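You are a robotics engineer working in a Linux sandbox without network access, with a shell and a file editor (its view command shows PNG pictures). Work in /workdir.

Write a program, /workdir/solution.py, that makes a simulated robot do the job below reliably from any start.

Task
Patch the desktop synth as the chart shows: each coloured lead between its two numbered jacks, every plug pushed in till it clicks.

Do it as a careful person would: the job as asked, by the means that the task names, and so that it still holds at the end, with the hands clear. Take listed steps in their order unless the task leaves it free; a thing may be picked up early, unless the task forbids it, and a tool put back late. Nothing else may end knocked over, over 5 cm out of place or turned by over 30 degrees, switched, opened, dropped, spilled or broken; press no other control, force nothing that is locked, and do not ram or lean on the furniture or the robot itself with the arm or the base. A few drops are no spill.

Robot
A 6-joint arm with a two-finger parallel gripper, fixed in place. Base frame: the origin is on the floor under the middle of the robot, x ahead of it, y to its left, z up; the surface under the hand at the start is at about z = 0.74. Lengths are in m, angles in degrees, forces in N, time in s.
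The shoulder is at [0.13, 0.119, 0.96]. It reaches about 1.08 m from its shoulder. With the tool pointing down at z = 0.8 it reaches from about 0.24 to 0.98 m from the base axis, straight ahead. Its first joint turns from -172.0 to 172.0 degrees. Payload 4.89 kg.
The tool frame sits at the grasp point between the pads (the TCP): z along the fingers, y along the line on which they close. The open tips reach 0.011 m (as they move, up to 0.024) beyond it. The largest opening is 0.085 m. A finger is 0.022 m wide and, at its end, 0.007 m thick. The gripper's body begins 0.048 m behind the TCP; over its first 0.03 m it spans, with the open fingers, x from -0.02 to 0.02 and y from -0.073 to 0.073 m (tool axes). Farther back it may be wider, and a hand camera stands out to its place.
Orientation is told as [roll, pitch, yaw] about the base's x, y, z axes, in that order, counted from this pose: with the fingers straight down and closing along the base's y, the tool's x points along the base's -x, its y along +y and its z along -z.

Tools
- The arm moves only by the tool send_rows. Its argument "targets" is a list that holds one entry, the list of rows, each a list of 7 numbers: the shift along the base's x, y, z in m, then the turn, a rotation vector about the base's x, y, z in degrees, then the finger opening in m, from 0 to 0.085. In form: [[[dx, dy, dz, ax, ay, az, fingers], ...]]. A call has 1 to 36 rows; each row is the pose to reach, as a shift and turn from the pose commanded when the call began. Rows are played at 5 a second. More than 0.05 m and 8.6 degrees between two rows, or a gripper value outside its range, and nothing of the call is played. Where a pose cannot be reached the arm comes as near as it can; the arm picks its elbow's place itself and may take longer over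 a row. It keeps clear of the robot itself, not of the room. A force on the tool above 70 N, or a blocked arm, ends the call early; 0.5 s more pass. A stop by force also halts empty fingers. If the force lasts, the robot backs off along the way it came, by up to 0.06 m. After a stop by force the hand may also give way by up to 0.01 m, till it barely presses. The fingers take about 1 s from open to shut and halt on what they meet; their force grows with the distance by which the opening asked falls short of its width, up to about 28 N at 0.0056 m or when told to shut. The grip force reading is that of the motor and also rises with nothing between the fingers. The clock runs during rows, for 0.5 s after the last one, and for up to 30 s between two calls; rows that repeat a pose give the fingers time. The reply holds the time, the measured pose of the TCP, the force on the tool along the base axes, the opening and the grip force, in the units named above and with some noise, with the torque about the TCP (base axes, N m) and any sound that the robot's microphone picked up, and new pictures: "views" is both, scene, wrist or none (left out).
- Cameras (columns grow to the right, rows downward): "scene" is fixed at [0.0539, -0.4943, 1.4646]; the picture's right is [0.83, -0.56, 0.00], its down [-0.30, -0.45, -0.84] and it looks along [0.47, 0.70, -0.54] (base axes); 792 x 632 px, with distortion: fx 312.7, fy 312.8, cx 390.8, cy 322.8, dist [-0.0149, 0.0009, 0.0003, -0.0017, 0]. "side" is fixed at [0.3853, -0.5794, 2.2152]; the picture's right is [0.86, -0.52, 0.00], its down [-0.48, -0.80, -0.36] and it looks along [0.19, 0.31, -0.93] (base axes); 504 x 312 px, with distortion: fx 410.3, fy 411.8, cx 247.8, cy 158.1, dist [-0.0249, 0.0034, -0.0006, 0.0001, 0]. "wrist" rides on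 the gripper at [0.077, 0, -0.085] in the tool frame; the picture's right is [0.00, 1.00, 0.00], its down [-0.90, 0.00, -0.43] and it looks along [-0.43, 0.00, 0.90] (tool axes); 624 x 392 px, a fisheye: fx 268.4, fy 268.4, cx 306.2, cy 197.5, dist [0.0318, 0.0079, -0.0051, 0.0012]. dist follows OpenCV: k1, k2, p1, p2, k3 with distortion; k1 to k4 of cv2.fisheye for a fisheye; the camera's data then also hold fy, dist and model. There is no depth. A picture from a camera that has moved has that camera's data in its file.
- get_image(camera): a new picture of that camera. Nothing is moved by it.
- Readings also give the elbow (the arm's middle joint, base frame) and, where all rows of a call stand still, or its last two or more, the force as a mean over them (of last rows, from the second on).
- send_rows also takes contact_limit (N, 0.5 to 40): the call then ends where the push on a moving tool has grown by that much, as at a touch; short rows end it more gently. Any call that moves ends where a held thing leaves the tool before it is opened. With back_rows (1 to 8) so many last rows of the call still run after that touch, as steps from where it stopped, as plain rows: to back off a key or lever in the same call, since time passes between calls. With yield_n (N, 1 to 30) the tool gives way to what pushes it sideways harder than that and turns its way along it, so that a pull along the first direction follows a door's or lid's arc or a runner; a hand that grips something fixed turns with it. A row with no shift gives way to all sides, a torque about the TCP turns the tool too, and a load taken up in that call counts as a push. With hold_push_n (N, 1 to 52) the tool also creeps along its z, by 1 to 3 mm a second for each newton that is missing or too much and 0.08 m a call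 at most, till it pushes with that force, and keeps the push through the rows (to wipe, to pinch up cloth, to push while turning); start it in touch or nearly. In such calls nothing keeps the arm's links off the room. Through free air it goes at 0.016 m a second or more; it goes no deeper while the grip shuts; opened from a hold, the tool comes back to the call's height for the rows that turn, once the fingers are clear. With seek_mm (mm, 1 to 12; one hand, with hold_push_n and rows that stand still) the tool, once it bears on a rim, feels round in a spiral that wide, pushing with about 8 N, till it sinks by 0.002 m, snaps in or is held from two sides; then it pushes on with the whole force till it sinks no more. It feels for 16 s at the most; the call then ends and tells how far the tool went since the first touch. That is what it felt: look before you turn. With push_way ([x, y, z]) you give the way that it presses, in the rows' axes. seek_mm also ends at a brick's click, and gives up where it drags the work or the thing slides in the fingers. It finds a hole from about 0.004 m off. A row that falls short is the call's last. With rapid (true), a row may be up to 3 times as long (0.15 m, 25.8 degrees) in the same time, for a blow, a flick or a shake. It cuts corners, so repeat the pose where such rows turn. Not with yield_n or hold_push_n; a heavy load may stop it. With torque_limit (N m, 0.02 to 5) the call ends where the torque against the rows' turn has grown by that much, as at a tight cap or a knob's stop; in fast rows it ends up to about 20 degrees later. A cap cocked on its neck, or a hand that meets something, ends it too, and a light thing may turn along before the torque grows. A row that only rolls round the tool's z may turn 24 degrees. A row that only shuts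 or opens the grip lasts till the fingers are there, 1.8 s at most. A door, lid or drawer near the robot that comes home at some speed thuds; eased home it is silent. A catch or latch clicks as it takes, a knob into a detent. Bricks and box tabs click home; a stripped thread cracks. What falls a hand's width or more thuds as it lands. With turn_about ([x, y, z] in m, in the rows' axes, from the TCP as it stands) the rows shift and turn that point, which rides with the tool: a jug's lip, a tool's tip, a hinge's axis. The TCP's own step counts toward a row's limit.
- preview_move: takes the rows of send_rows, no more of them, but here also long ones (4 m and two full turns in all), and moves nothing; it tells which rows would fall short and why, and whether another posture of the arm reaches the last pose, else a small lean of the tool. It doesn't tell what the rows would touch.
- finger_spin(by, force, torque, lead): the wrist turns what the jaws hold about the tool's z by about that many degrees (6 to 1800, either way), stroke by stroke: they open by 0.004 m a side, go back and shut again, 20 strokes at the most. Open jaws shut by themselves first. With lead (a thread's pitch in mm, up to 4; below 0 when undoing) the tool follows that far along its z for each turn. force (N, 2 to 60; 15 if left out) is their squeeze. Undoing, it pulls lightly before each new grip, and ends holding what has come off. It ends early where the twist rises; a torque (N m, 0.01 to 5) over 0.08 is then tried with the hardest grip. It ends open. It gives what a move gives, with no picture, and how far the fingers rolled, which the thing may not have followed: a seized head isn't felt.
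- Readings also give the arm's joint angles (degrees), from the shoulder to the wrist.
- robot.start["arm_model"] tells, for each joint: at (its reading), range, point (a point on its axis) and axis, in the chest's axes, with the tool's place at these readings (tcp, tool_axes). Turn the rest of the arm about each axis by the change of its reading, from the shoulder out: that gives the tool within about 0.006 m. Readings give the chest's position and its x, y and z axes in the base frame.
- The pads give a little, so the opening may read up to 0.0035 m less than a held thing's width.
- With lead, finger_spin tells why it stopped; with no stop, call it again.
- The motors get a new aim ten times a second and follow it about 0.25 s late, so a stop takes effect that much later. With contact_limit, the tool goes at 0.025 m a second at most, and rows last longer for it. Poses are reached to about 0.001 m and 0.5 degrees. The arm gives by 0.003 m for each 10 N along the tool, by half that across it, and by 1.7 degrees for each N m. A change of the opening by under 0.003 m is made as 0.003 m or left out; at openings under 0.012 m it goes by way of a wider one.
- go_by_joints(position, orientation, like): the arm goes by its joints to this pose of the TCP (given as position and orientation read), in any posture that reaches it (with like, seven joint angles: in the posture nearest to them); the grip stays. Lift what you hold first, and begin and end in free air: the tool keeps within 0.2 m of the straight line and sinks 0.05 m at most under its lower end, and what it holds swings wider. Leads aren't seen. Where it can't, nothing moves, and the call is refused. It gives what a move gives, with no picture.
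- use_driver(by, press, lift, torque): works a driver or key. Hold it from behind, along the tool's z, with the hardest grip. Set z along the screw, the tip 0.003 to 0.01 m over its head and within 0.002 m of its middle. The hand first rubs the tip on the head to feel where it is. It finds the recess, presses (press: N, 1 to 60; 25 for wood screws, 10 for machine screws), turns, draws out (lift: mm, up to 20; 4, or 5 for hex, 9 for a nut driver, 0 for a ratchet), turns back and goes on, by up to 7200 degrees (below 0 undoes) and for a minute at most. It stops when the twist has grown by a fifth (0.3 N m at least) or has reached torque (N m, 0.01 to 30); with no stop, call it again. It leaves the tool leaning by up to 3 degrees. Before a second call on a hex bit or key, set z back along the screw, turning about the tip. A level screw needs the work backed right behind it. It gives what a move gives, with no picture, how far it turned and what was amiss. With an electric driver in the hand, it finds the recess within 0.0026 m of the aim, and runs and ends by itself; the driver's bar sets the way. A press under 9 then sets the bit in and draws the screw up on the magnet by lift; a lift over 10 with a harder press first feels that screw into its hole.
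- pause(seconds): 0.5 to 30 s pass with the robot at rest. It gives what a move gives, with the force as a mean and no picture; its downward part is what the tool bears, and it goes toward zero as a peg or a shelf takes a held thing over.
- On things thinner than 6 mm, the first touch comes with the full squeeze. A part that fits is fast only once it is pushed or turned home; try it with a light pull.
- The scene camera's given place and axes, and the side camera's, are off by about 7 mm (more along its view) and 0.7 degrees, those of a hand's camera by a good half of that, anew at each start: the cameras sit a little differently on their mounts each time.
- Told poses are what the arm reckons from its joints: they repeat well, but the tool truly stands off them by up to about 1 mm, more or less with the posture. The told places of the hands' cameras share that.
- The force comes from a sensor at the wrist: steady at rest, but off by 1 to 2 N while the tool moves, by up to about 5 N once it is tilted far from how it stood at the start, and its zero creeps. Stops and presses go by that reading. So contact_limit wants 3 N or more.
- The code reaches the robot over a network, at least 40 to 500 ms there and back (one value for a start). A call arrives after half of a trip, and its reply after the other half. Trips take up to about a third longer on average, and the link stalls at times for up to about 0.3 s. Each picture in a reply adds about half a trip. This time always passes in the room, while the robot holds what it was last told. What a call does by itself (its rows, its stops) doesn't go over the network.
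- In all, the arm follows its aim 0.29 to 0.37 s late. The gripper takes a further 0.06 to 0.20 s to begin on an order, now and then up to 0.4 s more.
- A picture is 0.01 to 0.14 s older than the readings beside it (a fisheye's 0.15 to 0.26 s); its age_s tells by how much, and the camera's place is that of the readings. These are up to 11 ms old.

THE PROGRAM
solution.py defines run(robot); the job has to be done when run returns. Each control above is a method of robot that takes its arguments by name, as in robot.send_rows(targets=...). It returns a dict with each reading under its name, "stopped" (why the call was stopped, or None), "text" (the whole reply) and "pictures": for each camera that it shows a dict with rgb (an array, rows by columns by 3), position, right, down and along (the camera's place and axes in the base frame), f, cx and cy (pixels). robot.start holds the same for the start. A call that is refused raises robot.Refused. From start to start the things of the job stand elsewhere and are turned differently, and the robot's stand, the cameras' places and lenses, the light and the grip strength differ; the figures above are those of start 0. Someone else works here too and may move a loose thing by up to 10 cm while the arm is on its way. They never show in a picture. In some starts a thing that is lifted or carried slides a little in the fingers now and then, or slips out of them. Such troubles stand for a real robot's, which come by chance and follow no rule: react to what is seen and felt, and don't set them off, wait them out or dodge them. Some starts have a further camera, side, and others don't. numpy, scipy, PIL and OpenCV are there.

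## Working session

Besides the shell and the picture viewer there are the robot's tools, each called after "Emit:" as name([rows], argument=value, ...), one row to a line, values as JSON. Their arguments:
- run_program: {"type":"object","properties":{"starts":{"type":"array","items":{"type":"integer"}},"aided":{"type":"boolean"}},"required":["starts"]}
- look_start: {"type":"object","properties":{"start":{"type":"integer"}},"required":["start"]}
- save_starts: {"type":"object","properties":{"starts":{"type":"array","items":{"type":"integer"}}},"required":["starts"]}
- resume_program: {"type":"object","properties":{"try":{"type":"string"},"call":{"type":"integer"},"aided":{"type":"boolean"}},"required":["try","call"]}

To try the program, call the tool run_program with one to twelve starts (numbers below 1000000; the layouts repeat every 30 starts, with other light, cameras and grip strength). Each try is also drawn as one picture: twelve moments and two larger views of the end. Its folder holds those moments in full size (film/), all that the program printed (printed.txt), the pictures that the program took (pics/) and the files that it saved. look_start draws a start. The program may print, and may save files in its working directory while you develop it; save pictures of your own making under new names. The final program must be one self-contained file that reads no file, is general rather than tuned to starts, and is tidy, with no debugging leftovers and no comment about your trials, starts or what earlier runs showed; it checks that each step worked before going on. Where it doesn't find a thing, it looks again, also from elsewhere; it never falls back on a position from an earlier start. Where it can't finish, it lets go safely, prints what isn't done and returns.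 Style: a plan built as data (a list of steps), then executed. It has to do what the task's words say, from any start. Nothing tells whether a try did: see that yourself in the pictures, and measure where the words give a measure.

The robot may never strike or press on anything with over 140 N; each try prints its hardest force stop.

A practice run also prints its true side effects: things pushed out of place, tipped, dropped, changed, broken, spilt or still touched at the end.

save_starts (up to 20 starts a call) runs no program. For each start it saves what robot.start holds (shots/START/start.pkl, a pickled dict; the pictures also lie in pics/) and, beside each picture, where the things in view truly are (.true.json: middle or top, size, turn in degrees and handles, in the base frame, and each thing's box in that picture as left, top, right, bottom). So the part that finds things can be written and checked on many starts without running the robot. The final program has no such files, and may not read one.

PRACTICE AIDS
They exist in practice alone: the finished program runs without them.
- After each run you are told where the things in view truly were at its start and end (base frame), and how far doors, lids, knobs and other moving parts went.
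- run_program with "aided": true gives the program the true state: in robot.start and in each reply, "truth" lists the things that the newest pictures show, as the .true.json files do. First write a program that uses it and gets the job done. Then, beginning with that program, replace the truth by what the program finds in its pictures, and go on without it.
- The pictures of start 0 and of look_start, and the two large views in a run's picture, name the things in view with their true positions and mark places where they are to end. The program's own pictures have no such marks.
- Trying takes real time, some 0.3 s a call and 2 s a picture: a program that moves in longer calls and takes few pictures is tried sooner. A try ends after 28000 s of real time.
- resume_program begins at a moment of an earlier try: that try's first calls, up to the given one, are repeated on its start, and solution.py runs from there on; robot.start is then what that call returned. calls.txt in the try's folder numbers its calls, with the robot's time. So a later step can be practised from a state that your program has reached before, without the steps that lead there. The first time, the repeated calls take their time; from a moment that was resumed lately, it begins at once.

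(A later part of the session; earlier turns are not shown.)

Emit:
run_program(starts=[64,66,67,68,70,72,73,74,75,78,80,81])

```text
start 64: the program ran to its end; ended at 547 s after 216 calls; force stops 0; side effects: none; picture: runs/017_start64/film.png
truly, at the start (base frame, m): red synth lead middle [0.695, 0.235, 0.758]; red synth plug middle [0.798, 0.255, 0.762], turned -90.0 degrees; red synth plug middle [0.798, 0.215, 0.762], turned -90.0 degrees; yellow synth lead middle [0.695, 0.155, 0.758]; yellow synth plug middle [0.798, 0.175, 0.762], turned -90.0 degrees; yellow synth plug middle [0.798, 0.135, 0.762], turned -90.0 degrees; blue synth lead middle [0.694, 0.076, 0.758]; blue synth plug middle [0.798, 0.095, 0.762], turned -90.0 degrees; blue synth plug middle [0.798, 0.055, 0.762], turned -90.0 degrees; green synth lead middle [0.694, -0.497, 0.758]; green synth plug middle [0.798, -0.477, 0.762], turned -90.0 degrees; green synth plug middle [0.798, -0.517, 0.762], turned -90.0 degrees; white synth lead middle [0.695, -0.579, 0.758]; white synth plug middle [0.798, -0.559, 0.762], turned -90.0 degrees; white synth plug middle [0.798, -0.599, 0.762], turned -90.0 degrees; desktop synth middle [0.579, -0.213, 0.821], turned -90.0 degrees
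truly, at the end (base frame, m): red synth lead middle [0.442, -0.042, 0.773]; red synth plug middle [0.538, -0.009, 0.8], turned -90.0 degrees; red synth plug middle [0.538, -0.077, 0.8], turned -90.0 degrees; yellow synth lead middle [0.443, -0.143, 0.771]; yellow synth plug middle [0.538, -0.111, 0.8], turned -90.0 degrees; yellow synth plug middle [0.538, -0.179, 0.8], turned -90.0 degrees; blue synth lead middle [0.442, -0.194, 0.774]; blue synth plug middle [0.538, -0.145, 0.8], turned -90.0 degrees; blue synth plug middle [0.538, -0.247, 0.8], turned -90.0 degrees; green synth lead middle [0.442, -0.313, 0.772]; green synth plug middle [0.539, -0.281, 0.8], turned -90.0 degrees; green synth plug middle [0.539, -0.349, 0.8], turned -90.0 degrees; white synth lead middle [0.442, -0.364, 0.774]; white synth plug middle [0.539, -0.315, 0.8], turned -90.0 degrees; white synth plug middle [0.539, -0.417, 0.8], turned -90.0 degrees; desktop synth middle [0.579, -0.213, 0.821], turned -90.0 degrees
truly, parts that move: kitchen scale tare button slides from 0 (shut) to 2 (open) mm: -0 at the start, -0 to -0 on the way, -0 at the end; heated propagator lamp switch turns from 0 (shut) to 48 (open) degrees: -0 at the start, -0 to -0 on the way, -0 at the end

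start 66: the program ran to its end; ended at 593 s after 222 calls; force stops 0; side effects: none; picture: runs/017_start66/film.png
truly, at the start (base frame, m): red synth lead middle [0.734, 0.299, 0.758]; red synth plug middle [0.837, 0.32, 0.762], turned -90.0 degrees; red synth plug middle [0.837, 0.28, 0.762], turned -90.0 degrees; yellow synth lead middle [0.734, 0.22, 0.758]; yellow synth plug middle [0.837, 0.24, 0.762], turned -90.0 degrees; yellow synth plug middle [0.838, 0.2, 0.762], turned -90.0 degrees; blue synth lead middle [0.734, 0.14, 0.758]; blue synth plug middle [0.838, 0.16, 0.762], turned -90.0 degrees; blue synth plug middle [0.838, 0.12, 0.762], turned -90.0 degrees; green synth lead middle [0.735, -0.433, 0.758]; green synth plug middle [0.839, -0.412, 0.762], turned -90.0 degrees; green synth plug middle [0.839, -0.452, 0.762], turned -90.0 degrees; white synth lead middle [0.735, -0.515, 0.758]; white synth plug middle [0.839, -0.494, 0.762], turned -90.0 degrees; white synth plug middle [0.839, -0.534, 0.762], turned -90.0 degrees; kitchen scale tare button middle [0.694, 0.545, 0.899], slid to -0.0 (shut 0.0, open 0.002)
truly, at the end (base frame, m): red synth lead middle [0.482, 0.02, 0.772]; red synth plug middle [0.578, 0.055, 0.8], turned -90.0 degrees; red synth plug middle [0.578, -0.013, 0.8], turned -90.0 degrees; yellow synth lead middle [0.483, -0.081, 0.771]; yellow synth plug middle [0.578, -0.047, 0.8], turned -90.0 degrees; yellow synth plug middle [0.579, -0.115, 0.8], turned -90.0 degrees; blue synth lead middle [0.482, -0.131, 0.775]; blue synth plug middle [0.579, -0.081, 0.8], turned -90.0 degrees; blue synth plug middle [0.579, -0.183, 0.8], turned -90.0 degrees; green synth lead middle [0.482, -0.249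, 0.772]; green synth plug middle [0.579, -0.217, 0.8], turned -90.0 degrees; green synth plug middle [0.579, -0.285, 0.8], turned -90.0 degrees; white synth lead middle [0.482, -0.3, 0.774]; white synth plug middle [0.579, -0.251, 0.8], turned -90.0 degrees; white synth plug middle [0.579, -0.353, 0.8], turned -90.0 degrees; desktop synth middle [0.62, -0.149, 0.821], turned -90.0 degrees
truly, parts that move: kitchen scale tare button slides from 0 (shut) to 2 (open) mm: -0 at the start, -0 to -0 on the way, -0 at the end

start 67: the program ran to its end; ended at 481 s after 211 calls; force stops 0; side effects: none; picture: runs/017_start67/film.png
truly, at the start (base frame, m): red synth lead middle [0.666, 0.211, 0.758]; red synth plug middle [0.768, 0.236, 0.762], turned -87.0 degrees; red synth plug middle [0.77, 0.196, 0.762], turned -87.0 degrees; yellow synth lead middle [0.67, 0.131, 0.758]; yellow synth plug middle [0.772, 0.156, 0.762], turned -87.0 degrees; yellow synth plug middle [0.774, 0.116, 0.762], turned -87.0 degrees; blue synth lead middle [0.674, 0.052, 0.758]; blue synth plug middle [0.776, 0.076, 0.762], turned -87.0 degrees; blue synth plug middle [0.778, 0.036, 0.762], turned -87.0 degrees; green synth lead middle [0.701, -0.52, 0.758]; green synth plug middle [0.803, -0.495, 0.762], turned -87.0 degrees; green synth plug middle [0.805, -0.535, 0.762], turned -87.0 degrees; white synth lead middle [0.705, -0.602, 0.758]; white synth plug middle [0.807, -0.577, 0.762], turned -87.0 degrees; white synth plug middle [0.809, -0.617, 0.762], turned -87.0 degrees; desktop synth middle [0.572, -0.242, 0.821], turned -87.0 degrees
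truly, at the end (base frame, m): red synth lead middle [0.427, -0.081, 0.773]; red synth plug middle [0.522, -0.04, 0.8], turned -87.0 degrees; red synth plug middle [0.525, -0.108, 0.8], turned -87.0 degrees; yellow synth lead middle [0.432, -0.179, 0.771]; yellow synth plug middle [0.527, -0.142, 0.8], turned -87.0 degrees; yellow synth plug middle [0.53, -0.21, 0.8], turned -87.0 degrees; blue synth lead middle [0.435, -0.23, 0.774]; blue synth plug middle [0.528, -0.176, 0.8], turned -87.0 degrees; blue synth plug middle [0.533, -0.278, 0.8], turned -87.0 degrees; green synth lead middle [0.44, -0.35, 0.772]; green synth plug middle [0.535, -0.312, 0.8], turned -87.0 degrees; green synth plug middle [0.538, -0.38, 0.8], turned -87.0 degrees; white synth lead middle [0.442, -0.399, 0.775]; white synth plug middle [0.536, -0.346, 0.8], turned -88.0 degrees; white synth plug middle [0.541, -0.448, 0.8], turned -88.0 degrees; desktop synth middle [0.572, -0.242, 0.821], turned -87.0 degrees
truly, parts that move: kitchen scale tare button slides from 0 (shut) to 2 (open) mm: -0 at the start, -0 to -0 on the way, -0 at the end; heated propagator lamp switch turns from 0 (shut) to 48 (open) degrees: -0 at the start, -0 to -0 on the way, -0 at the end

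start 68: the program ran to its end; ended at 504 s after 220 calls; force stops 0; side effects: none; picture: runs/017_start68/film.png
truly, at the start (base frame, m): red synth lead middle [0.638, 0.208, 0.758]; red synth plug middle [0.741, 0.231, 0.762], turned -88.0 degrees; red synth plug middle [0.742, 0.191, 0.762], turned -88.0 degrees; yellow synth lead middle [0.641, 0.128, 0.758]; yellow synth plug middle [0.743, 0.151, 0.762], turned -88.0 degrees; yellow synth plug middle [0.744, 0.111, 0.762], turned -88.0 degrees; blue synth lead middle [0.642, 0.048, 0.758]; blue synth plug middle [0.745, 0.071, 0.762], turned -88.0 degrees; blue synth plug middle [0.746, 0.031, 0.762], turned -88.0 degrees; green synth lead middle [0.658, -0.524, 0.758]; green synth plug middle [0.761, -0.501, 0.762], turned -88.0 degrees; green synth plug middle [0.762, -0.541, 0.762], turned -88.0 degrees; white synth lead middle [0.661, -0.606, 0.758]; white synth plug middle [0.764, -0.583, 0.762], turned -88.0 degrees; white synth plug middle [0.765, -0.623, 0.762], turned -88.0 degrees; kitchen scale tare button middle [0.594, 0.445, 0.899], slid to -0.0 (shut 0.0, open 0.002)
truly, at the end (base frame, m): red synth lead middle [0.393, -0.079, 0.773]; red synth plug middle [0.489, -0.041, 0.8], turned -89.0 degrees; red synth plug middle [0.491, -0.109, 0.8], turned -88.0 degrees; yellow synth lead middle [0.397, -0.178, 0.771]; yellow synth plug middle [0.492, -0.143, 0.8], turned -88.0 degrees; yellow synth plug middle [0.494, -0.21, 0.8], turned -88.0 degrees; blue synth lead middle [0.398, -0.229, 0.774]; blue synth plug middle [0.493, -0.177, 0.8], turned -88.0 degrees; blue synth plug middle [0.495, -0.278, 0.8], turned -88.0 degrees; green synth lead middle [0.401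, -0.347, 0.772]; green synth plug middle [0.496, -0.312, 0.8], turned -88.0 degrees; green synth plug middle [0.498, -0.38, 0.8], turned -88.0 degrees; white synth lead middle [0.402, -0.398, 0.774]; white synth plug middle [0.497, -0.346, 0.8], turned -89.0 degrees; white synth plug middle [0.5, -0.448, 0.8], turned -89.0 degrees; desktop synth middle [0.536, -0.243, 0.821], turned -88.0 degrees
truly, parts that move: kitchen scale tare button slides from 0 (shut) to 2 (open) mm: -0 at the start, -0 to -0 on the way, -0 at the end; heated propagator warmth selector turns from 0 (shut) to 150 (open) degrees: 0 at the start, 0 to 0 on the way, 0 at the end

start 70: the program ran to its end; ended at 528 s after 207 calls; force stops 0; side effects: none; picture: runs/017_start70/film.png
truly, at the start (base frame, m): red synth lead middle [0.6, 0.242, 0.758]; red synth plug middle [0.703, 0.263, 0.762], turned -90.0 degrees; red synth plug middle [0.704, 0.223, 0.762], turned -90.0 degrees; yellow synth lead middle [0.601, 0.162, 0.758]; yellow synth plug middle [0.704, 0.183, 0.762], turned -90.0 degrees; yellow synth plug middle [0.704, 0.143, 0.762], turned -90.0 degrees; blue synth lead middle [0.601, 0.083, 0.758]; blue synth plug middle [0.704, 0.103, 0.762], turned -90.0 degrees; blue synth plug middle [0.704, 0.063, 0.762], turned -90.0 degrees; green synth lead middle [0.604, -0.49, 0.758]; green synth plug middle [0.707, -0.469, 0.762], turned -90.0 degrees; green synth plug middle [0.707, -0.509, 0.762], turned -90.0 degrees; white synth lead middle [0.604, -0.572, 0.758]; white synth plug middle [0.708, -0.551, 0.762], turned -90.0 degrees; white synth plug middle [0.708, -0.591, 0.762], turned -90.0 degrees; kitchen scale tare button middle [0.544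, 0.495, 0.899], slid to -0.0 (shut 0.0, open 0.002)
truly, at the end (base frame, m): red synth lead middle [0.358, -0.056, 0.78]; red synth plug middle [0.446, -0.071, 0.8], turned -89.0 degrees; red synth plug middle [0.445, -0.003, 0.8], turned -90.0 degrees; yellow synth lead middle [0.35, -0.138, 0.771]; yellow synth plug middle [0.446, -0.105, 0.8], turned -90.0 degrees; yellow synth plug middle [0.446, -0.173, 0.8], turned -90.0 degrees; blue synth lead middle [0.35, -0.189, 0.773]; blue synth plug middle [0.446, -0.139, 0.8], turned -90.0 degrees; blue synth plug middle [0.446, -0.241, 0.8], turned -90.0 degrees; green synth lead middle [0.35, -0.307, 0.772]; green synth plug middle [0.447, -0.275, 0.8], turned -90.0 degrees; green synth plug middle [0.447, -0.343, 0.8], turned -90.0 degrees; white synth lead middle [0.351, -0.358, 0.774]; white synth plug middle [0.447, -0.309, 0.8], turned -90.0 degrees; white synth plug middle [0.447, -0.411, 0.8], turned -90.0 degrees; desktop synth middle [0.487, -0.206, 0.821], turned -90.0 degrees
truly, parts that move: kitchen scale tare button slides from 0 (shut) to 2 (open) mm: -0 at the start, -0 to -0 on the way, -0 at the end; heated propagator lamp switch turns from 0 (shut) to 48 (open) degrees: -0 at the start, -0 to -0 on the way, -0 at the end

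start 72: the program ran to its end; ended at 722 s after 308 calls; force stops 0; side effects: none; picture: runs/017_start72/film.png
truly, at the start (base frame, m): red synth lead middle [0.578, 0.143, 0.758]; red synth plug middle [0.681, 0.163, 0.762], turned -90.0 degrees; red synth plug middle [0.681, 0.123, 0.762], turned -90.0 degrees; yellow synth lead middle [0.578, 0.063, 0.758]; yellow synth plug middle [0.681, 0.083, 0.762], turned -90.0 degrees; yellow synth plug middle [0.68, 0.043, 0.762], turned -90.0 degrees; blue synth lead middle [0.577, -0.016, 0.758]; blue synth plug middle [0.68, 0.003, 0.762], turned -90.0 degrees; blue synth plug middle [0.68, -0.037, 0.762], turned -90.0 degrees; green synth lead middle [0.574, -0.589, 0.758]; green synth plug middle [0.678, -0.569, 0.762], turned -90.0 degrees; green synth plug middle [0.677, -0.609, 0.762], turned -90.0 degrees; white synth lead middle [0.573, -0.671, 0.758]; white synth plug middle [0.677, -0.651, 0.762], turned -90.0 degrees; white synth plug middle [0.677, -0.691, 0.762], turned -90.0 degrees; desktop synth middle [0.46, -0.304, 0.821], turned -90.0 degrees
truly, at the end (base frame, m): red synth lead middle [0.336, -0.145, 0.775]; red synth plug middle [0.423, -0.099, 0.8], turned -91.0 degrees; red synth plug middle [0.423, -0.167, 0.8], turned -91.0 degrees; yellow synth lead middle [0.327, -0.231, 0.771]; yellow synth plug middle [0.423, -0.201, 0.8], turned -91.0 degrees; yellow synth plug middle [0.422, -0.269, 0.8], turned -90.0 degrees; blue synth lead middle [0.274, -0.276, 0.744]; blue synth plug middle [0.392, -0.228, 0.757], turned -82.0 degrees; blue synth plug middle [0.317, -0.402, 0.747], turned -151.0 degrees; green synth lead middle [0.325, -0.405, 0.772]; green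 synth plug middle [0.421, -0.371, 0.8], turned -90.0 degrees; green synth plug middle [0.421, -0.439, 0.8], turned -90.0 degrees; white synth lead middle [0.325, -0.452, 0.774]; white synth plug middle [0.421, -0.405, 0.8], turned -90.0 degrees; white synth plug middle [0.42, -0.507, 0.8], turned -90.0 degrees; desktop synth middle [0.463, -0.303, 0.821], turned -90.0 degrees
truly, parts that move: heated propagator lamp switch turns from 0 (shut) to 48 (open) degrees: -0 at the start, -0 to -0 on the way, -0 at the end; kitchen scale tare button slides from 0 (shut) to 2 (open) mm: -0 at the start, -0 to -0 on the way, -0 at the end
Setback: no red plug lies where it can be picked up.
Setback: the blue plug in jack 5 could not be gripped.
Setback: the blue plug in jack 5 could not be gripped.
Setback: the blue plug in jack 5 could not be gripped.
Setback: the blue plug in jack 5 could not be gripped.
Setback: the blue plug in jack 5 could not be gripped.
Setback: the blue plug in jack 5 could not be gripped.
Setback: the blue plug in jack 5 could not be gripped.
Setback: the blue plug in jack 5 could not be gripped.
Setback: the blue plug in jack 5 could not be gripped.
Setback: the blue plug in jack 5 could not be gripped.
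Not done: the blue plug is not home in jack 8.
Not done: the blue plug is not home in jack 5.

start 73: the program ran to its end; ended at 531 s after 214 calls; force stops 0; side effects: none; picture: runs/017_start73/film.png
truly, at the start (base frame, m): red synth lead middle [0.67, 0.143, 0.758]; red synth plug middle [0.772, 0.166, 0.762], turned -88.0 degrees; red synth plug middle [0.774, 0.126, 0.762], turned -88.0 degrees; yellow synth lead middle [0.672, 0.063, 0.758]; yellow synth plug middle [0.775, 0.086, 0.762], turned -88.0 degrees; yellow synth plug middle [0.776, 0.046, 0.762], turned -88.0 degrees; blue synth lead middle [0.674, -0.016, 0.758]; blue synth plug middle [0.777, 0.006, 0.762], turned -88.0 degrees; blue synth plug middle [0.778, -0.034, 0.762], turned -88.0 degrees; green synth lead middle [0.69, -0.589, 0.758]; green synth plug middle [0.793, -0.566, 0.762], turned -88.0 degrees; green synth plug middle [0.794, -0.606, 0.762], turned -88.0 degrees; white synth lead middle [0.692, -0.671, 0.758]; white synth plug middle [0.795, -0.648, 0.762], turned -88.0 degrees; white synth plug middle [0.796, -0.688, 0.762], turned -88.0 degrees
truly, at the end (base frame, m): red synth lead middle [0.425, -0.143, 0.772]; red synth plug middle [0.52, -0.105, 0.8], turned -89.0 degrees; red synth plug middle [0.522, -0.173, 0.8], turned -88.0 degrees; yellow synth lead middle [0.429, -0.243, 0.771]; yellow synth plug middle [0.523, -0.207, 0.8], turned -88.0 degrees; yellow synth plug middle [0.525, -0.275, 0.8], turned -88.0 degrees; blue synth lead middle [0.429, -0.293, 0.774]; blue synth plug middle [0.524, -0.241, 0.8], turned -88.0 degrees; blue synth plug middle [0.526, -0.343, 0.8], turned -88.0 degrees; green synth lead middle [0.432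, -0.412, 0.772]; green synth plug middle [0.528, -0.377, 0.8], turned -89.0 degrees; green synth plug middle [0.53, -0.445, 0.8], turned -88.0 degrees; white synth lead middle [0.434, -0.461, 0.773]; white synth plug middle [0.529, -0.411, 0.8], turned -89.0 degrees; white synth plug middle [0.532, -0.513, 0.8], turned -89.0 degrees; desktop synth middle [0.567, -0.308, 0.821], turned -88.0 degrees
truly, parts that move: kitchen scale tare button slides from 0 (shut) to 2 (open) mm: -0 at the start, -0 to -0 on the way, -0 at the end

start 74: the program ran to its end; ended at 475 s after 207 calls; force stops 0; side effects: none; picture: runs/017_start74/film.png
truly, at the start (base frame, m): red synth lead middle [0.693, 0.244, 0.758]; red synth plug middle [0.796, 0.265, 0.762], turned -90.0 degrees; red synth plug middle [0.797, 0.225, 0.762], turned -90.0 degrees; yellow synth lead middle [0.694, 0.165, 0.758]; yellow synth plug middle [0.797, 0.185, 0.762], turned -90.0 degrees; yellow synth plug middle [0.797, 0.145, 0.762], turned -90.0 degrees; blue synth lead middle [0.694, 0.085, 0.758]; blue synth plug middle [0.797, 0.105, 0.762], turned -90.0 degrees; blue synth plug middle [0.797, 0.065, 0.762], turned -90.0 degrees; green synth lead middle [0.696, -0.488, 0.758]; green synth plug middle [0.8, -0.467, 0.762], turned -90.0 degrees; green synth plug middle [0.8, -0.507, 0.762], turned -90.0 degrees; white synth lead middle [0.697, -0.57, 0.758]; white synth plug middle [0.8, -0.549, 0.762], turned -90.0 degrees; white synth plug middle [0.8, -0.589, 0.762], turned -90.0 degrees; kitchen scale tare button middle [0.644, 0.495, 0.899], slid to -0.0 (shut 0.0, open 0.002)
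truly, at the end (base frame, m): red synth lead middle [0.442, -0.036, 0.772]; red synth plug middle [0.538, 0.0, 0.8], turned -90.0 degrees; red synth plug middle [0.538, -0.068, 0.8], turned -90.0 degrees; yellow synth lead middle [0.443, -0.135, 0.772]; yellow synth plug middle [0.539, -0.102, 0.8], turned -90.0 degrees; yellow synth plug middle [0.539, -0.17, 0.8], turned -90.0 degrees; blue synth lead middle [0.443, -0.186, 0.774]; blue synth plug middle [0.539, -0.136, 0.8], turned -90.0 degrees; blue synth plug middle [0.539, -0.238, 0.8], turned -90.0 degrees; green synth lead middle [0.442, -0.303, 0.772]; green synth plug middle [0.539, -0.272, 0.8], turned -90.0 degrees; green synth plug middle [0.539, -0.34, 0.8], turned -90.0 degrees; white synth lead middle [0.444, -0.356, 0.774]; white synth plug middle [0.54, -0.306, 0.8], turned -90.0 degrees; white synth plug middle [0.54, -0.408, 0.8], turned -90.0 degrees; desktop synth middle [0.58, -0.204, 0.821], turned -90.0 degrees
truly, parts that move: kitchen scale tare button slides from 0 (shut) to 2 (open) mm: -0 at the start, -0 to -0 on the way, -0 at the end

start 75: the program ran to its end; ended at 522 s after 216 calls; force stops 0; side effects: none; picture: runs/017_start75/film.png
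truly, at the start (base frame, m): red synth lead middle [0.655, 0.287, 0.758]; red synth plug middle [0.758, 0.306, 0.762], turned -90.0 degrees; red synth plug middle [0.758, 0.266, 0.762], turned -90.0 degrees; yellow synth lead middle [0.655, 0.207, 0.758]; yellow synth plug middle [0.758, 0.226, 0.762], turned -90.0 degrees; yellow synth plug middle [0.758, 0.186, 0.762], turned -90.0 degrees; blue synth lead middle [0.654, 0.128, 0.758]; blue synth plug middle [0.758, 0.146, 0.762], turned -90.0 degrees; blue synth plug middle [0.758, 0.106, 0.762], turned -90.0 degrees; green synth lead middle [0.651, -0.445, 0.758]; green synth plug middle [0.755, -0.426, 0.762], turned -90.0 degrees; green synth plug middle [0.755, -0.466, 0.762], turned -90.0 degrees; white synth lead middle [0.651, -0.527, 0.758]; white synth plug middle [0.755, -0.508, 0.762], turned -90.0 degrees; white synth plug middle [0.754, -0.548, 0.762], turned -90.0 degrees; kitchen scale tare button middle [0.594, 0.545, 0.899], slid to -0.0 (shut 0.0, open 0.002)
truly, at the end (base frame, m): red synth lead middle [0.401, 0.009, 0.772]; red synth plug middle [0.497, 0.044, 0.8], turned -90.0 degrees; red synth plug middle [0.497, -0.024, 0.8], turned -90.0 degrees; yellow synth lead middle [0.401, -0.09, 0.771]; yellow synth plug middle [0.497, -0.058, 0.8], turned -90.0 degrees; yellow synth plug middle [0.497, -0.126, 0.8], turned -90.0 degrees; blue synth lead middle [0.401, -0.141, 0.773]; blue synth plug middle [0.497, -0.092, 0.8], turned -90.0 degrees; blue synth plug middle [0.496, -0.194, 0.8], turned -90.0 degrees; green synth lead middle [0.399, -0.26, 0.772]; green synth plug middle [0.496, -0.228, 0.8], turned -90.0 degrees; green synth plug middle [0.496, -0.296, 0.8], turned -90.0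 degrees; white synth lead middle [0.4, -0.311, 0.774]; white synth plug middle [0.496, -0.262, 0.8], turned -90.0 degrees; white synth plug middle [0.496, -0.364, 0.8], turned -90.0 degrees; desktop synth middle [0.538, -0.161, 0.821], turned -90.0 degrees
truly, parts that move: kitchen scale tare button slides from 0 (shut) to 2 (open) mm: -0 at the start, -0 to -0 on the way, -0 at the end; heated propagator lamp switch turns from 0 (shut) to 48 (open) degrees: -0 at the start, -0 to -0 on the way, -0 at the end

start 78: the program ran to its end; ended at 479 s after 207 calls; force stops 0; side effects: none; picture: runs/017_start78/film.png
truly, at the start (base frame, m): red synth lead middle [0.616, 0.208, 0.758]; red synth plug middle [0.719, 0.228, 0.762], turned -90.0 degrees; red synth plug middle [0.719, 0.188, 0.762], turned -90.0 degrees; yellow synth lead middle [0.616, 0.128, 0.758]; yellow synth plug middle [0.719, 0.148, 0.762], turned -90.0 degrees; yellow synth plug middle [0.719, 0.108, 0.762], turned -90.0 degrees; blue synth lead middle [0.616, 0.049, 0.758]; blue synth plug middle [0.719, 0.068, 0.762], turned -90.0 degrees; blue synth plug middle [0.719, 0.028, 0.762], turned -90.0 degrees; green synth lead middle [0.615, -0.524, 0.758]; green synth plug middle [0.719, -0.504, 0.762], turned -90.0 degrees; green synth plug middle [0.719, -0.544, 0.762], turned -90.0 degrees; white synth lead middle [0.615, -0.606, 0.758]; white synth plug middle [0.719, -0.586, 0.762], turned -90.0 degrees; white synth plug middle [0.719, -0.626, 0.762], turned -90.0 degrees; desktop synth middle [0.5, -0.24, 0.821], turned -90.0 degrees
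truly, at the end (base frame, m): red synth lead middle [0.379, -0.091, 0.778]; red synth plug middle [0.459, -0.104, 0.8], turned -90.0 degrees; red synth plug middle [0.459, -0.036, 0.8], turned -90.0 degrees; yellow synth lead middle [0.364, -0.171, 0.771]; yellow synth plug middle [0.459, -0.138, 0.8], turned -90.0 degrees; yellow synth plug middle [0.459, -0.206, 0.8], turned -90.0 degrees; blue synth lead middle [0.363, -0.222, 0.774]; blue synth plug middle [0.459, -0.172, 0.8], turned -90.0 degrees; blue synth plug middle [0.459, -0.274, 0.8], turned -90.0 degrees; green synth lead middle [0.363, -0.34, 0.772]; green synth plug middle [0.459, -0.308, 0.8], turned -90.0 degrees; green synth plug middle [0.459, -0.376, 0.8], turned -90.0 degrees; white synth lead middle [0.363, -0.391, 0.774]; white synth plug middle [0.459, -0.342, 0.8], turned -90.0 degrees; white synth plug middle [0.46, -0.444, 0.8], turned -90.0 degrees; desktop synth middle [0.5, -0.24, 0.821], turned -90.0 degrees
truly, parts that move: kitchen scale tare button slides from 0 (shut) to 2 (open) mm: -0 at the start, -0 to -0 on the way, -0 at the end

start 80: the program ran to its end; ended at 1825 s after 585 calls; force stops 8, the hardest at 98 N; side effects: ds cabinet tipped; ds cabinet was pushed out of place; picture: runs/017_start80/film.png
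truly, at the start (base frame, m): red synth lead middle [0.609, 0.156, 0.758]; red synth plug middle [0.713, 0.173, 0.762], turned -92.0 degrees; red synth plug middle [0.711, 0.133, 0.762], turned -92.0 degrees; yellow synth lead middle [0.606, 0.077, 0.758]; yellow synth plug middle [0.71, 0.093, 0.762], turned -92.0 degrees; yellow synth plug middle [0.708, 0.053, 0.762], turned -92.0 degrees; blue synth lead middle [0.603, -0.003, 0.758]; blue synth plug middle [0.707, 0.013, 0.762], turned -92.0 degrees; blue synth plug middle [0.705, -0.027, 0.762], turned -92.0 degrees; green synth lead middle [0.581, -0.575, 0.758]; green synth plug middle [0.685, -0.559, 0.762], turned -92.0 degrees; green synth plug middle [0.684, -0.599, 0.762], turned -92.0 degrees; white synth lead middle [0.578, -0.657, 0.758]; white synth plug middle [0.682, -0.641, 0.762], turned -92.0 degrees; white synth plug middle [0.681, -0.681, 0.762], turned -92.0 degrees; desktop synth middle [0.476, -0.287, 0.821], turned -92.0 degrees
truly, at the end (base frame, m): red synth lead middle [0.281, -0.162, 0.693]; red synth plug middle [0.265, -0.164, 0.542], turned 14.0 degrees; red synth plug middle [0.41, -0.142, 0.746], turned -91.0 degrees; yellow synth lead middle [0.396, -0.271, 0.814]; yellow synth plug middle [0.303, -0.177, 0.788], turned 75.0 degrees; yellow synth plug middle [0.506, -0.351, 0.755], turned -170.0 degrees; blue synth lead middle [0.725, 0.054, 0.758]; blue synth plug middle [0.83, 0.068, 0.762], turned -94.0 degrees; blue synth plug middle [0.826, 0.024, 0.762], turned -95.0 degrees; green synth lead middle [0.303, -0.429, 0.767]; green synth plug middle [0.298, -0.312, 0.838], turned -33.0 degrees; green synth plug middle [0.445, -0.481, 0.747], turned -95.0 degrees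; white synth lead middle [0.334, -0.203, 0.83]; white synth plug middle [0.358, -0.137, 0.751], turned -89.0 degrees; white synth plug middle [0.233, -0.269, 0.828], turned -158.0 degrees; desktop synth middle [0.401, -0.229, 0.795], turned -159.0 degrees
truly, parts that move: kitchen scale tare button slides from 0 (shut) to 2 (open) mm: -0 at the start, -0 to -0 on the way, -0 at the end; heated propagator lamp switch turns from 0 (shut) to 48 (open) degrees: -0 at the start, -0 to -0 on the way, -0 at the end
o red plug lies where it can be picked up.
Setback: no red plug lies where it can be picked up.
Setback: no red plug lies where it can be picked up.
Setback: no red plug lies where it can be picked up.
Setback: no red plug lies where it can be picked up.
Setback: no red plug lies where it can be picked up.
Setback: no red plug lies where it can be picked up.
Setback: no red plug lies where it can be picked up.
Setback: no red plug lies where it can be picked up.
Setback: the yellow plug is not in jack 8.
Setback: the yellow plug does not find jack 8.
Setback: the yellow plug does not find jack 6.
Setback: the yellow plug is no longer where it was.
Setback: the yellow plug is not in jack 8.
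Setback: the yellow plug is no longer where it was.
Setback: the yellow plug is no longer where it was.
Setback: the yellow plug is no longer where it was.
Setback: the yellow plug is no longer where it was.
Setback: the yellow plug is no longer where it was.
Setback: no blue plug lies where it can be picked up.
Setback: no blue plug lies where it can be picked up.
Setback: no blue plug lies where it can be picked up.
Setback: no blue plug lies where it can be picked up.
Setback: no blue plug lies where it can be picked up.
Setback: no blue plug lies where it can be picked up.
Setback: no blue plug lies where it can be picked up.
Setback: no blue plug lies where it can be picked up.
Setback: no blue plug lies where it can be picked up.
Setback: no blue plug lies where it can be picked up.
Setback: the green plug in jack 13 could not be gripped.
Setback: the green plug in jack 13 could not be gripped.
Setback: the green plug in jack 13 could not be gripped.
Setback: the green plug in jack 13 could not be gripped.
Setback: the green plug in jack 13 could not be gripped.
Setback: the green plug in jack 13 could not be gripped.
Setback: the green plug in jack 13 could not be gripped.
Setback: the green plug in jack 13 could not be gripped.
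Setback: the green plug in jack 13 could not be gripped.
Setback: the green plug in jack 13 could not be gripped.
Not done: the white plug is not home in jack 2.
Not done: the red plug is not home in jack 3.
Not done: the red plug is not home in jack 5.
Not done: the yellow plug is not home in jack 8.
Not done: the yellow plug is not home in jack 6.
Not done: the blue plug is not home in jack 10.
Not done: the blue plug is not home in jack 7.
Not done: the green plug is not home in jack 11.
Not done: the green plug is not home in jack 13.

start 81: the program ran to its end; ended at 520 s after 220 calls; force stops 0; side effects: none; picture: runs/017_start81/film.png
truly, at the start (base frame, m): red synth lead middle [0.733, 0.297, 0.758]; red synth plug middle [0.836, 0.32, 0.762], turned -88.0 degrees; red synth plug middle [0.837, 0.28, 0.762], turned -88.0 degrees; yellow synth lead middle [0.735, 0.217, 0.758]; yellow synth plug middle [0.838, 0.24, 0.762], turned -88.0 degrees; yellow synth plug middle [0.839, 0.2, 0.762], turned -88.0 degrees; blue synth lead middle [0.737, 0.138, 0.758]; blue synth plug middle [0.84, 0.16, 0.762], turned -88.0 degrees; blue synth plug middle [0.841, 0.12, 0.762], turned -88.0 degrees; green synth lead middle [0.754, -0.435, 0.758]; green synth plug middle [0.857, -0.412, 0.762], turned -88.0 degrees; green synth plug middle [0.858, -0.452, 0.762], turned -88.0 degrees; white synth lead middle [0.756, -0.517, 0.758]; white synth plug middle [0.859, -0.494, 0.762], turned -88.0 degrees; white synth plug middle [0.86, -0.534, 0.762], turned -88.0 degrees; desktop synth middle [0.63, -0.154, 0.821], turned -88.0 degrees
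truly, at the end (base frame, m): red synth lead middle [0.488, 0.012, 0.772]; red synth plug middle [0.584, 0.049, 0.8], turned -88.0 degrees; red synth plug middle [0.586, -0.019, 0.8], turned -88.0 degrees; yellow synth lead middle [0.491, -0.088, 0.772]; yellow synth plug middle [0.586, -0.053, 0.8], turned -88.0 degrees; yellow synth plug middle [0.589, -0.121, 0.8], turned -88.0 degrees; blue synth lead middle [0.493, -0.14, 0.773]; blue synth plug middle [0.588, -0.087, 0.8], turned -88.0 degrees; blue synth plug middle [0.591, -0.189, 0.8], turned -88.0 degrees; green synth lead middle [0.496, -0.258, 0.772]; green synth plug middle [0.592, -0.223, 0.8], turned -88.0 degrees; green synth plug middle [0.594, -0.291, 0.8], turned -88.0 degrees; white synth lead middle [0.498, -0.309, 0.774]; white synth plug middle [0.593, -0.257, 0.8], turned -88.0 degrees; white synth plug middle [0.596, -0.359, 0.8], turned -88.0 degrees; desktop synth middle [0.631, -0.154, 0.821], turned -88.0 degrees
truly, parts that move: kitchen scale tare button slides from 0 (shut) to 2 (open) mm: -0 at the start, -0 to -0 on the way, -0 at the end; heated propagator lamp switch turns from 0 (shut) to 48 (open) degrees: -0 at the start, -0 to -0 on the way, -0 at the end
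```

View /workdir/runs/017_start80/film.png

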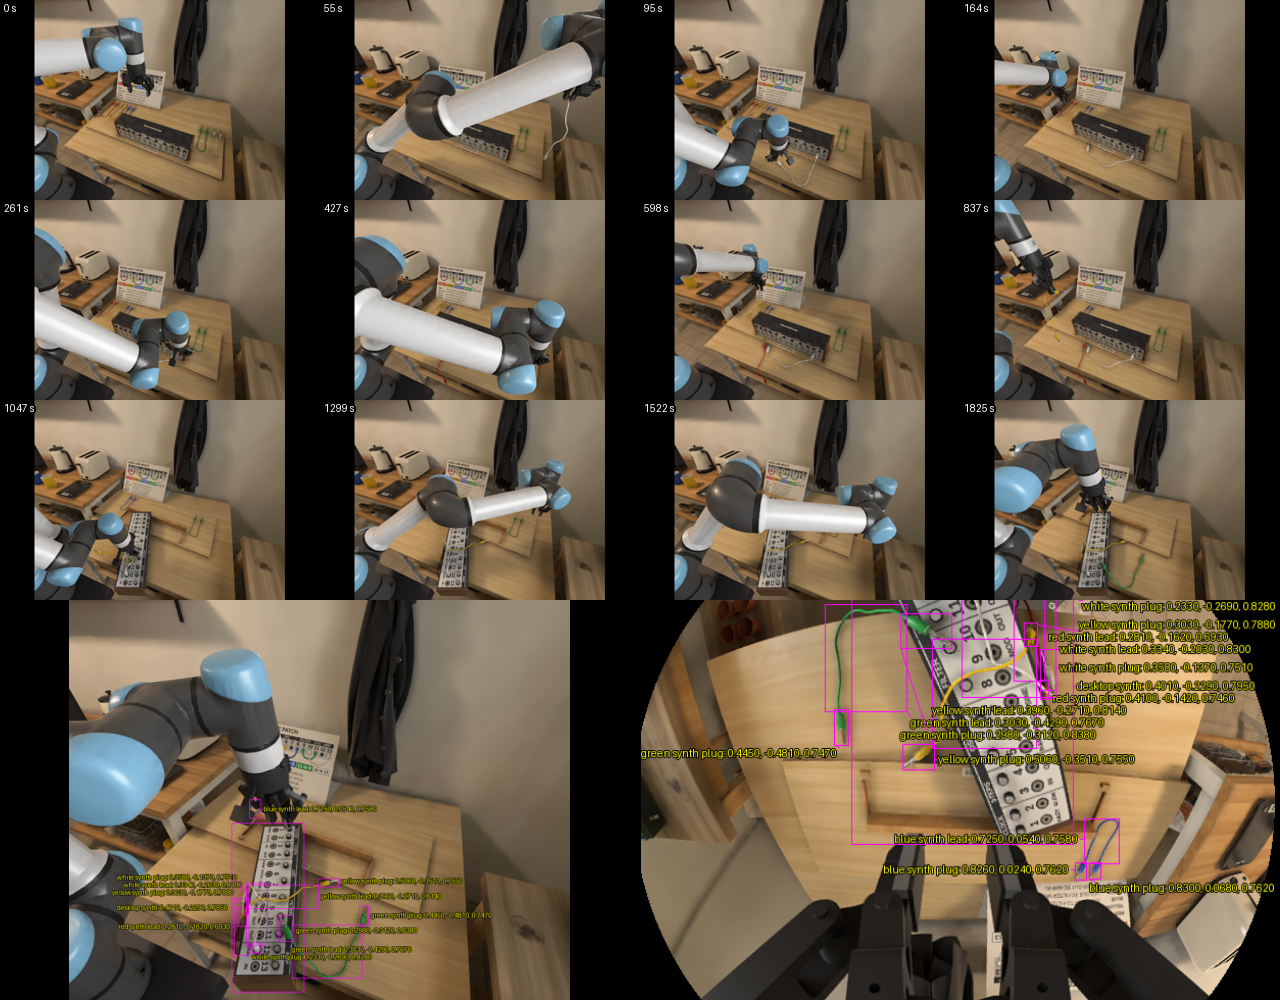

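```bash
cd /workdir; ls runs/017_start80 runs/017_start80/pics | head -60; head -50 runs/017_start80/calls.txt | cut -c1-220; head -20 runs/017_start80/printed.txt
```

```text
runs/017_start80:
calls.txt
film
film.png
pics
printed.txt
solution.py

runs/017_start80/pics:
000_scene.json
000_scene.png
000_side.json
000_side.png
000_wrist.json
000_wrist.png
001_wrist.json
001_wrist.png
002_wrist.json
002_wrist.png
004_wrist.json
004_wrist.png
005_wrist.json
005_wrist.png
013_wrist.json
013_wrist.png
015_wrist.json
015_wrist.png
016_wrist.json
016_wrist.png
018_wrist.json
018_wrist.png
044_wrist.json
044_wrist.png
046_wrist.json
046_wrist.png
047_wrist.json
047_wrist.png
071_wrist.json
071_wrist.png
073_wrist.json
073_wrist.png
074_wrist.json
074_wrist.png
075_wrist.json
075_wrist.png
076_wrist.json
076_wrist.png
078_wrist.json
078_wrist.png
079_wrist.json
079_wrist.png
080_wrist.json
080_wrist.png
082_wrist.json
082_wrist.png
083_wrist.json
083_wrist.png
084_wrist.json
084_wrist.png
086_wrist.json
1 3.2 s send_rows
2 5.8 s send_rows
3 8.2 s send_rows
4 10.4 s send_rows
5 13.2 s send_rows
6 15.6 s send_rows
7 18.2 s send_rows
8 21.1 s send_rows
9 22.3 s send_rows
10 27.3 s send_rows
11 30.5 s send_rows
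12 36.0 s send_rows
13 39.0 s send_rows
14 41.0 s send_rows
15 43.6 s send_rows
16 46.4 s send_rows
17 47.5 s send_rows
18 49.5 s send_rows
19 50.9 s send_rows
20 55.4 s send_rows
21 60.4 s send_rows
22 62.3 s send_rows
23 64.9 s send_rows
24 69.2 s send_rows
25 72.2 s send_rows
26 74.3 s send_rows
27 78.2 s send_rows
28 81.6 s send_rows
29 82.8 s send_rows
30 84.5 s send_rows
31 86.1 s send_rows
32 88.4 s send_rows
33 91.0 s send_rows
34 95.5 s send_rows
35 97.4 s send_rows
36 100.1 s send_rows
37 102.4 s send_rows
38 103.6 s send_rows
39 105.5 s send_rows
40 106.9 s send_rows
41 110.6 s send_rows
42 112.8 s send_rows
43 115.5 s send_rows
44 116.7 s send_rows
45 129.6 s send_rows
46 133.1 s send_rows
47 134.9 s send_rows
48 136.6 s send_rows
49 137.8 s send_rows
50 140.4 s send_rows
Setback: the white plug is not in jack 2.
Setback: no white plug lies where it can be picked up.
Setback: the white plug in jack 12 could not be gripped.
Setback: the white plug in jack 12 could not be gripped.
Setback: the white plug in jack 12 could not be gripped.
Setback: the white plug in jack 12 could not be gripped.
Setback: the white plug in jack 12 could not be gripped.
Setback: the white plug in jack 12 could not be gripped.
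Setback: the white plug in jack 12 could not be gripped.
Setback: the white plug in jack 12 could not be gripped.
Setback: the red plug is not in jack 3.
Setback: no red plug lies where it can be picked up.
Setback: no red plug lies where it can be picked up.
Setback: no red plug lies where it can be picked up.
Setback: no red plug lies where it can be picked up.
Setback: no red plug lies where it can be picked up.
Setback: no red plug lies where it can be picked up.
Setback: no red plug lies where it can be picked up.
Setback: no red plug lies where it can be picked up.
Setback: no red plug lies where it can be picked up.
```

```bash
cd /workdir && cat mont.py; cat data.py | head -60; python3 - <<'E'
import cv2,glob,numpy as np
fs=sorted(glob.glob('runs/017_start80/pics/*_wrist.png'))[:12]
ims=[cv2.putText(cv2.imread(f),f[-13:-10],(5,20),0,0.7,(0,255,255),2) for f in fs]
cv2.imwrite('v/a.png',np.vstack([np.hstack(ims[i:i+3]) for i in range(0,12,3)]))
E
cat runs/017_start80/pics/013_wrist.json
```

```text
import sys,pickle,numpy as np,cv2
def load(f):
    if f.endswith('.pkl'):
        d=pickle.load(open(f,'rb')); p=list(d['pictures'].values())[0] if 'pictures' in d else d
        return p['rgb'][:,:,::-1].copy()
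    return cv2.imread(f)
def mont(ims,cols,out,scale=1):
    h=max(i.shape[0] for i in ims); w=max(i.shape[1] for i in ims)
    rows=(len(ims)+cols-1)//cols
    M=np.zeros((rows*h,cols*w,3),np.uint8)
    for k,i in enumerate(ims): M[k//cols*h:k//cols*h+i.shape[0],k%cols*w:k%cols*w+i.shape[1]]=i
    if scale!=1: M=cv2.resize(M,None,fx=scale,fy=scale,interpolation=cv2.INTER_CUBIC if scale>1 else cv2.INTER_AREA)
    cv2.imwrite(out,M)
if __name__=='__main__':
    mont([load(f) for f in sys.argv[4:]],int(sys.argv[2]),sys.argv[1],float(sys.argv[3]))
import pickle,glob,numpy as np
def load(run,pred=lambda d:True):
    for f in sorted(glob.glob(f'/workdir/runs/{run}/[0-9]*.pkl')):
        d=pickle.load(open(f,'rb')); d['file']=f; d['tag']=d['tag'].replace('_new_patch.','')
        if pred(d): yield d
{"position": [0.5177, -0.0077, 0.9974], "right": [0.0347, 0.9994, -0.0017], "down": [0.1866, -0.0049, 0.9824], "along": [0.9818, -0.0344, -0.1867], "f": 268.4, "cx": 306.2, "cy": 197.5, "fy": 268.4, "dist": [0.0318, 0.0079, -0.0051, 0.0012], "model": "fisheye", "age_s": 0.242}
```

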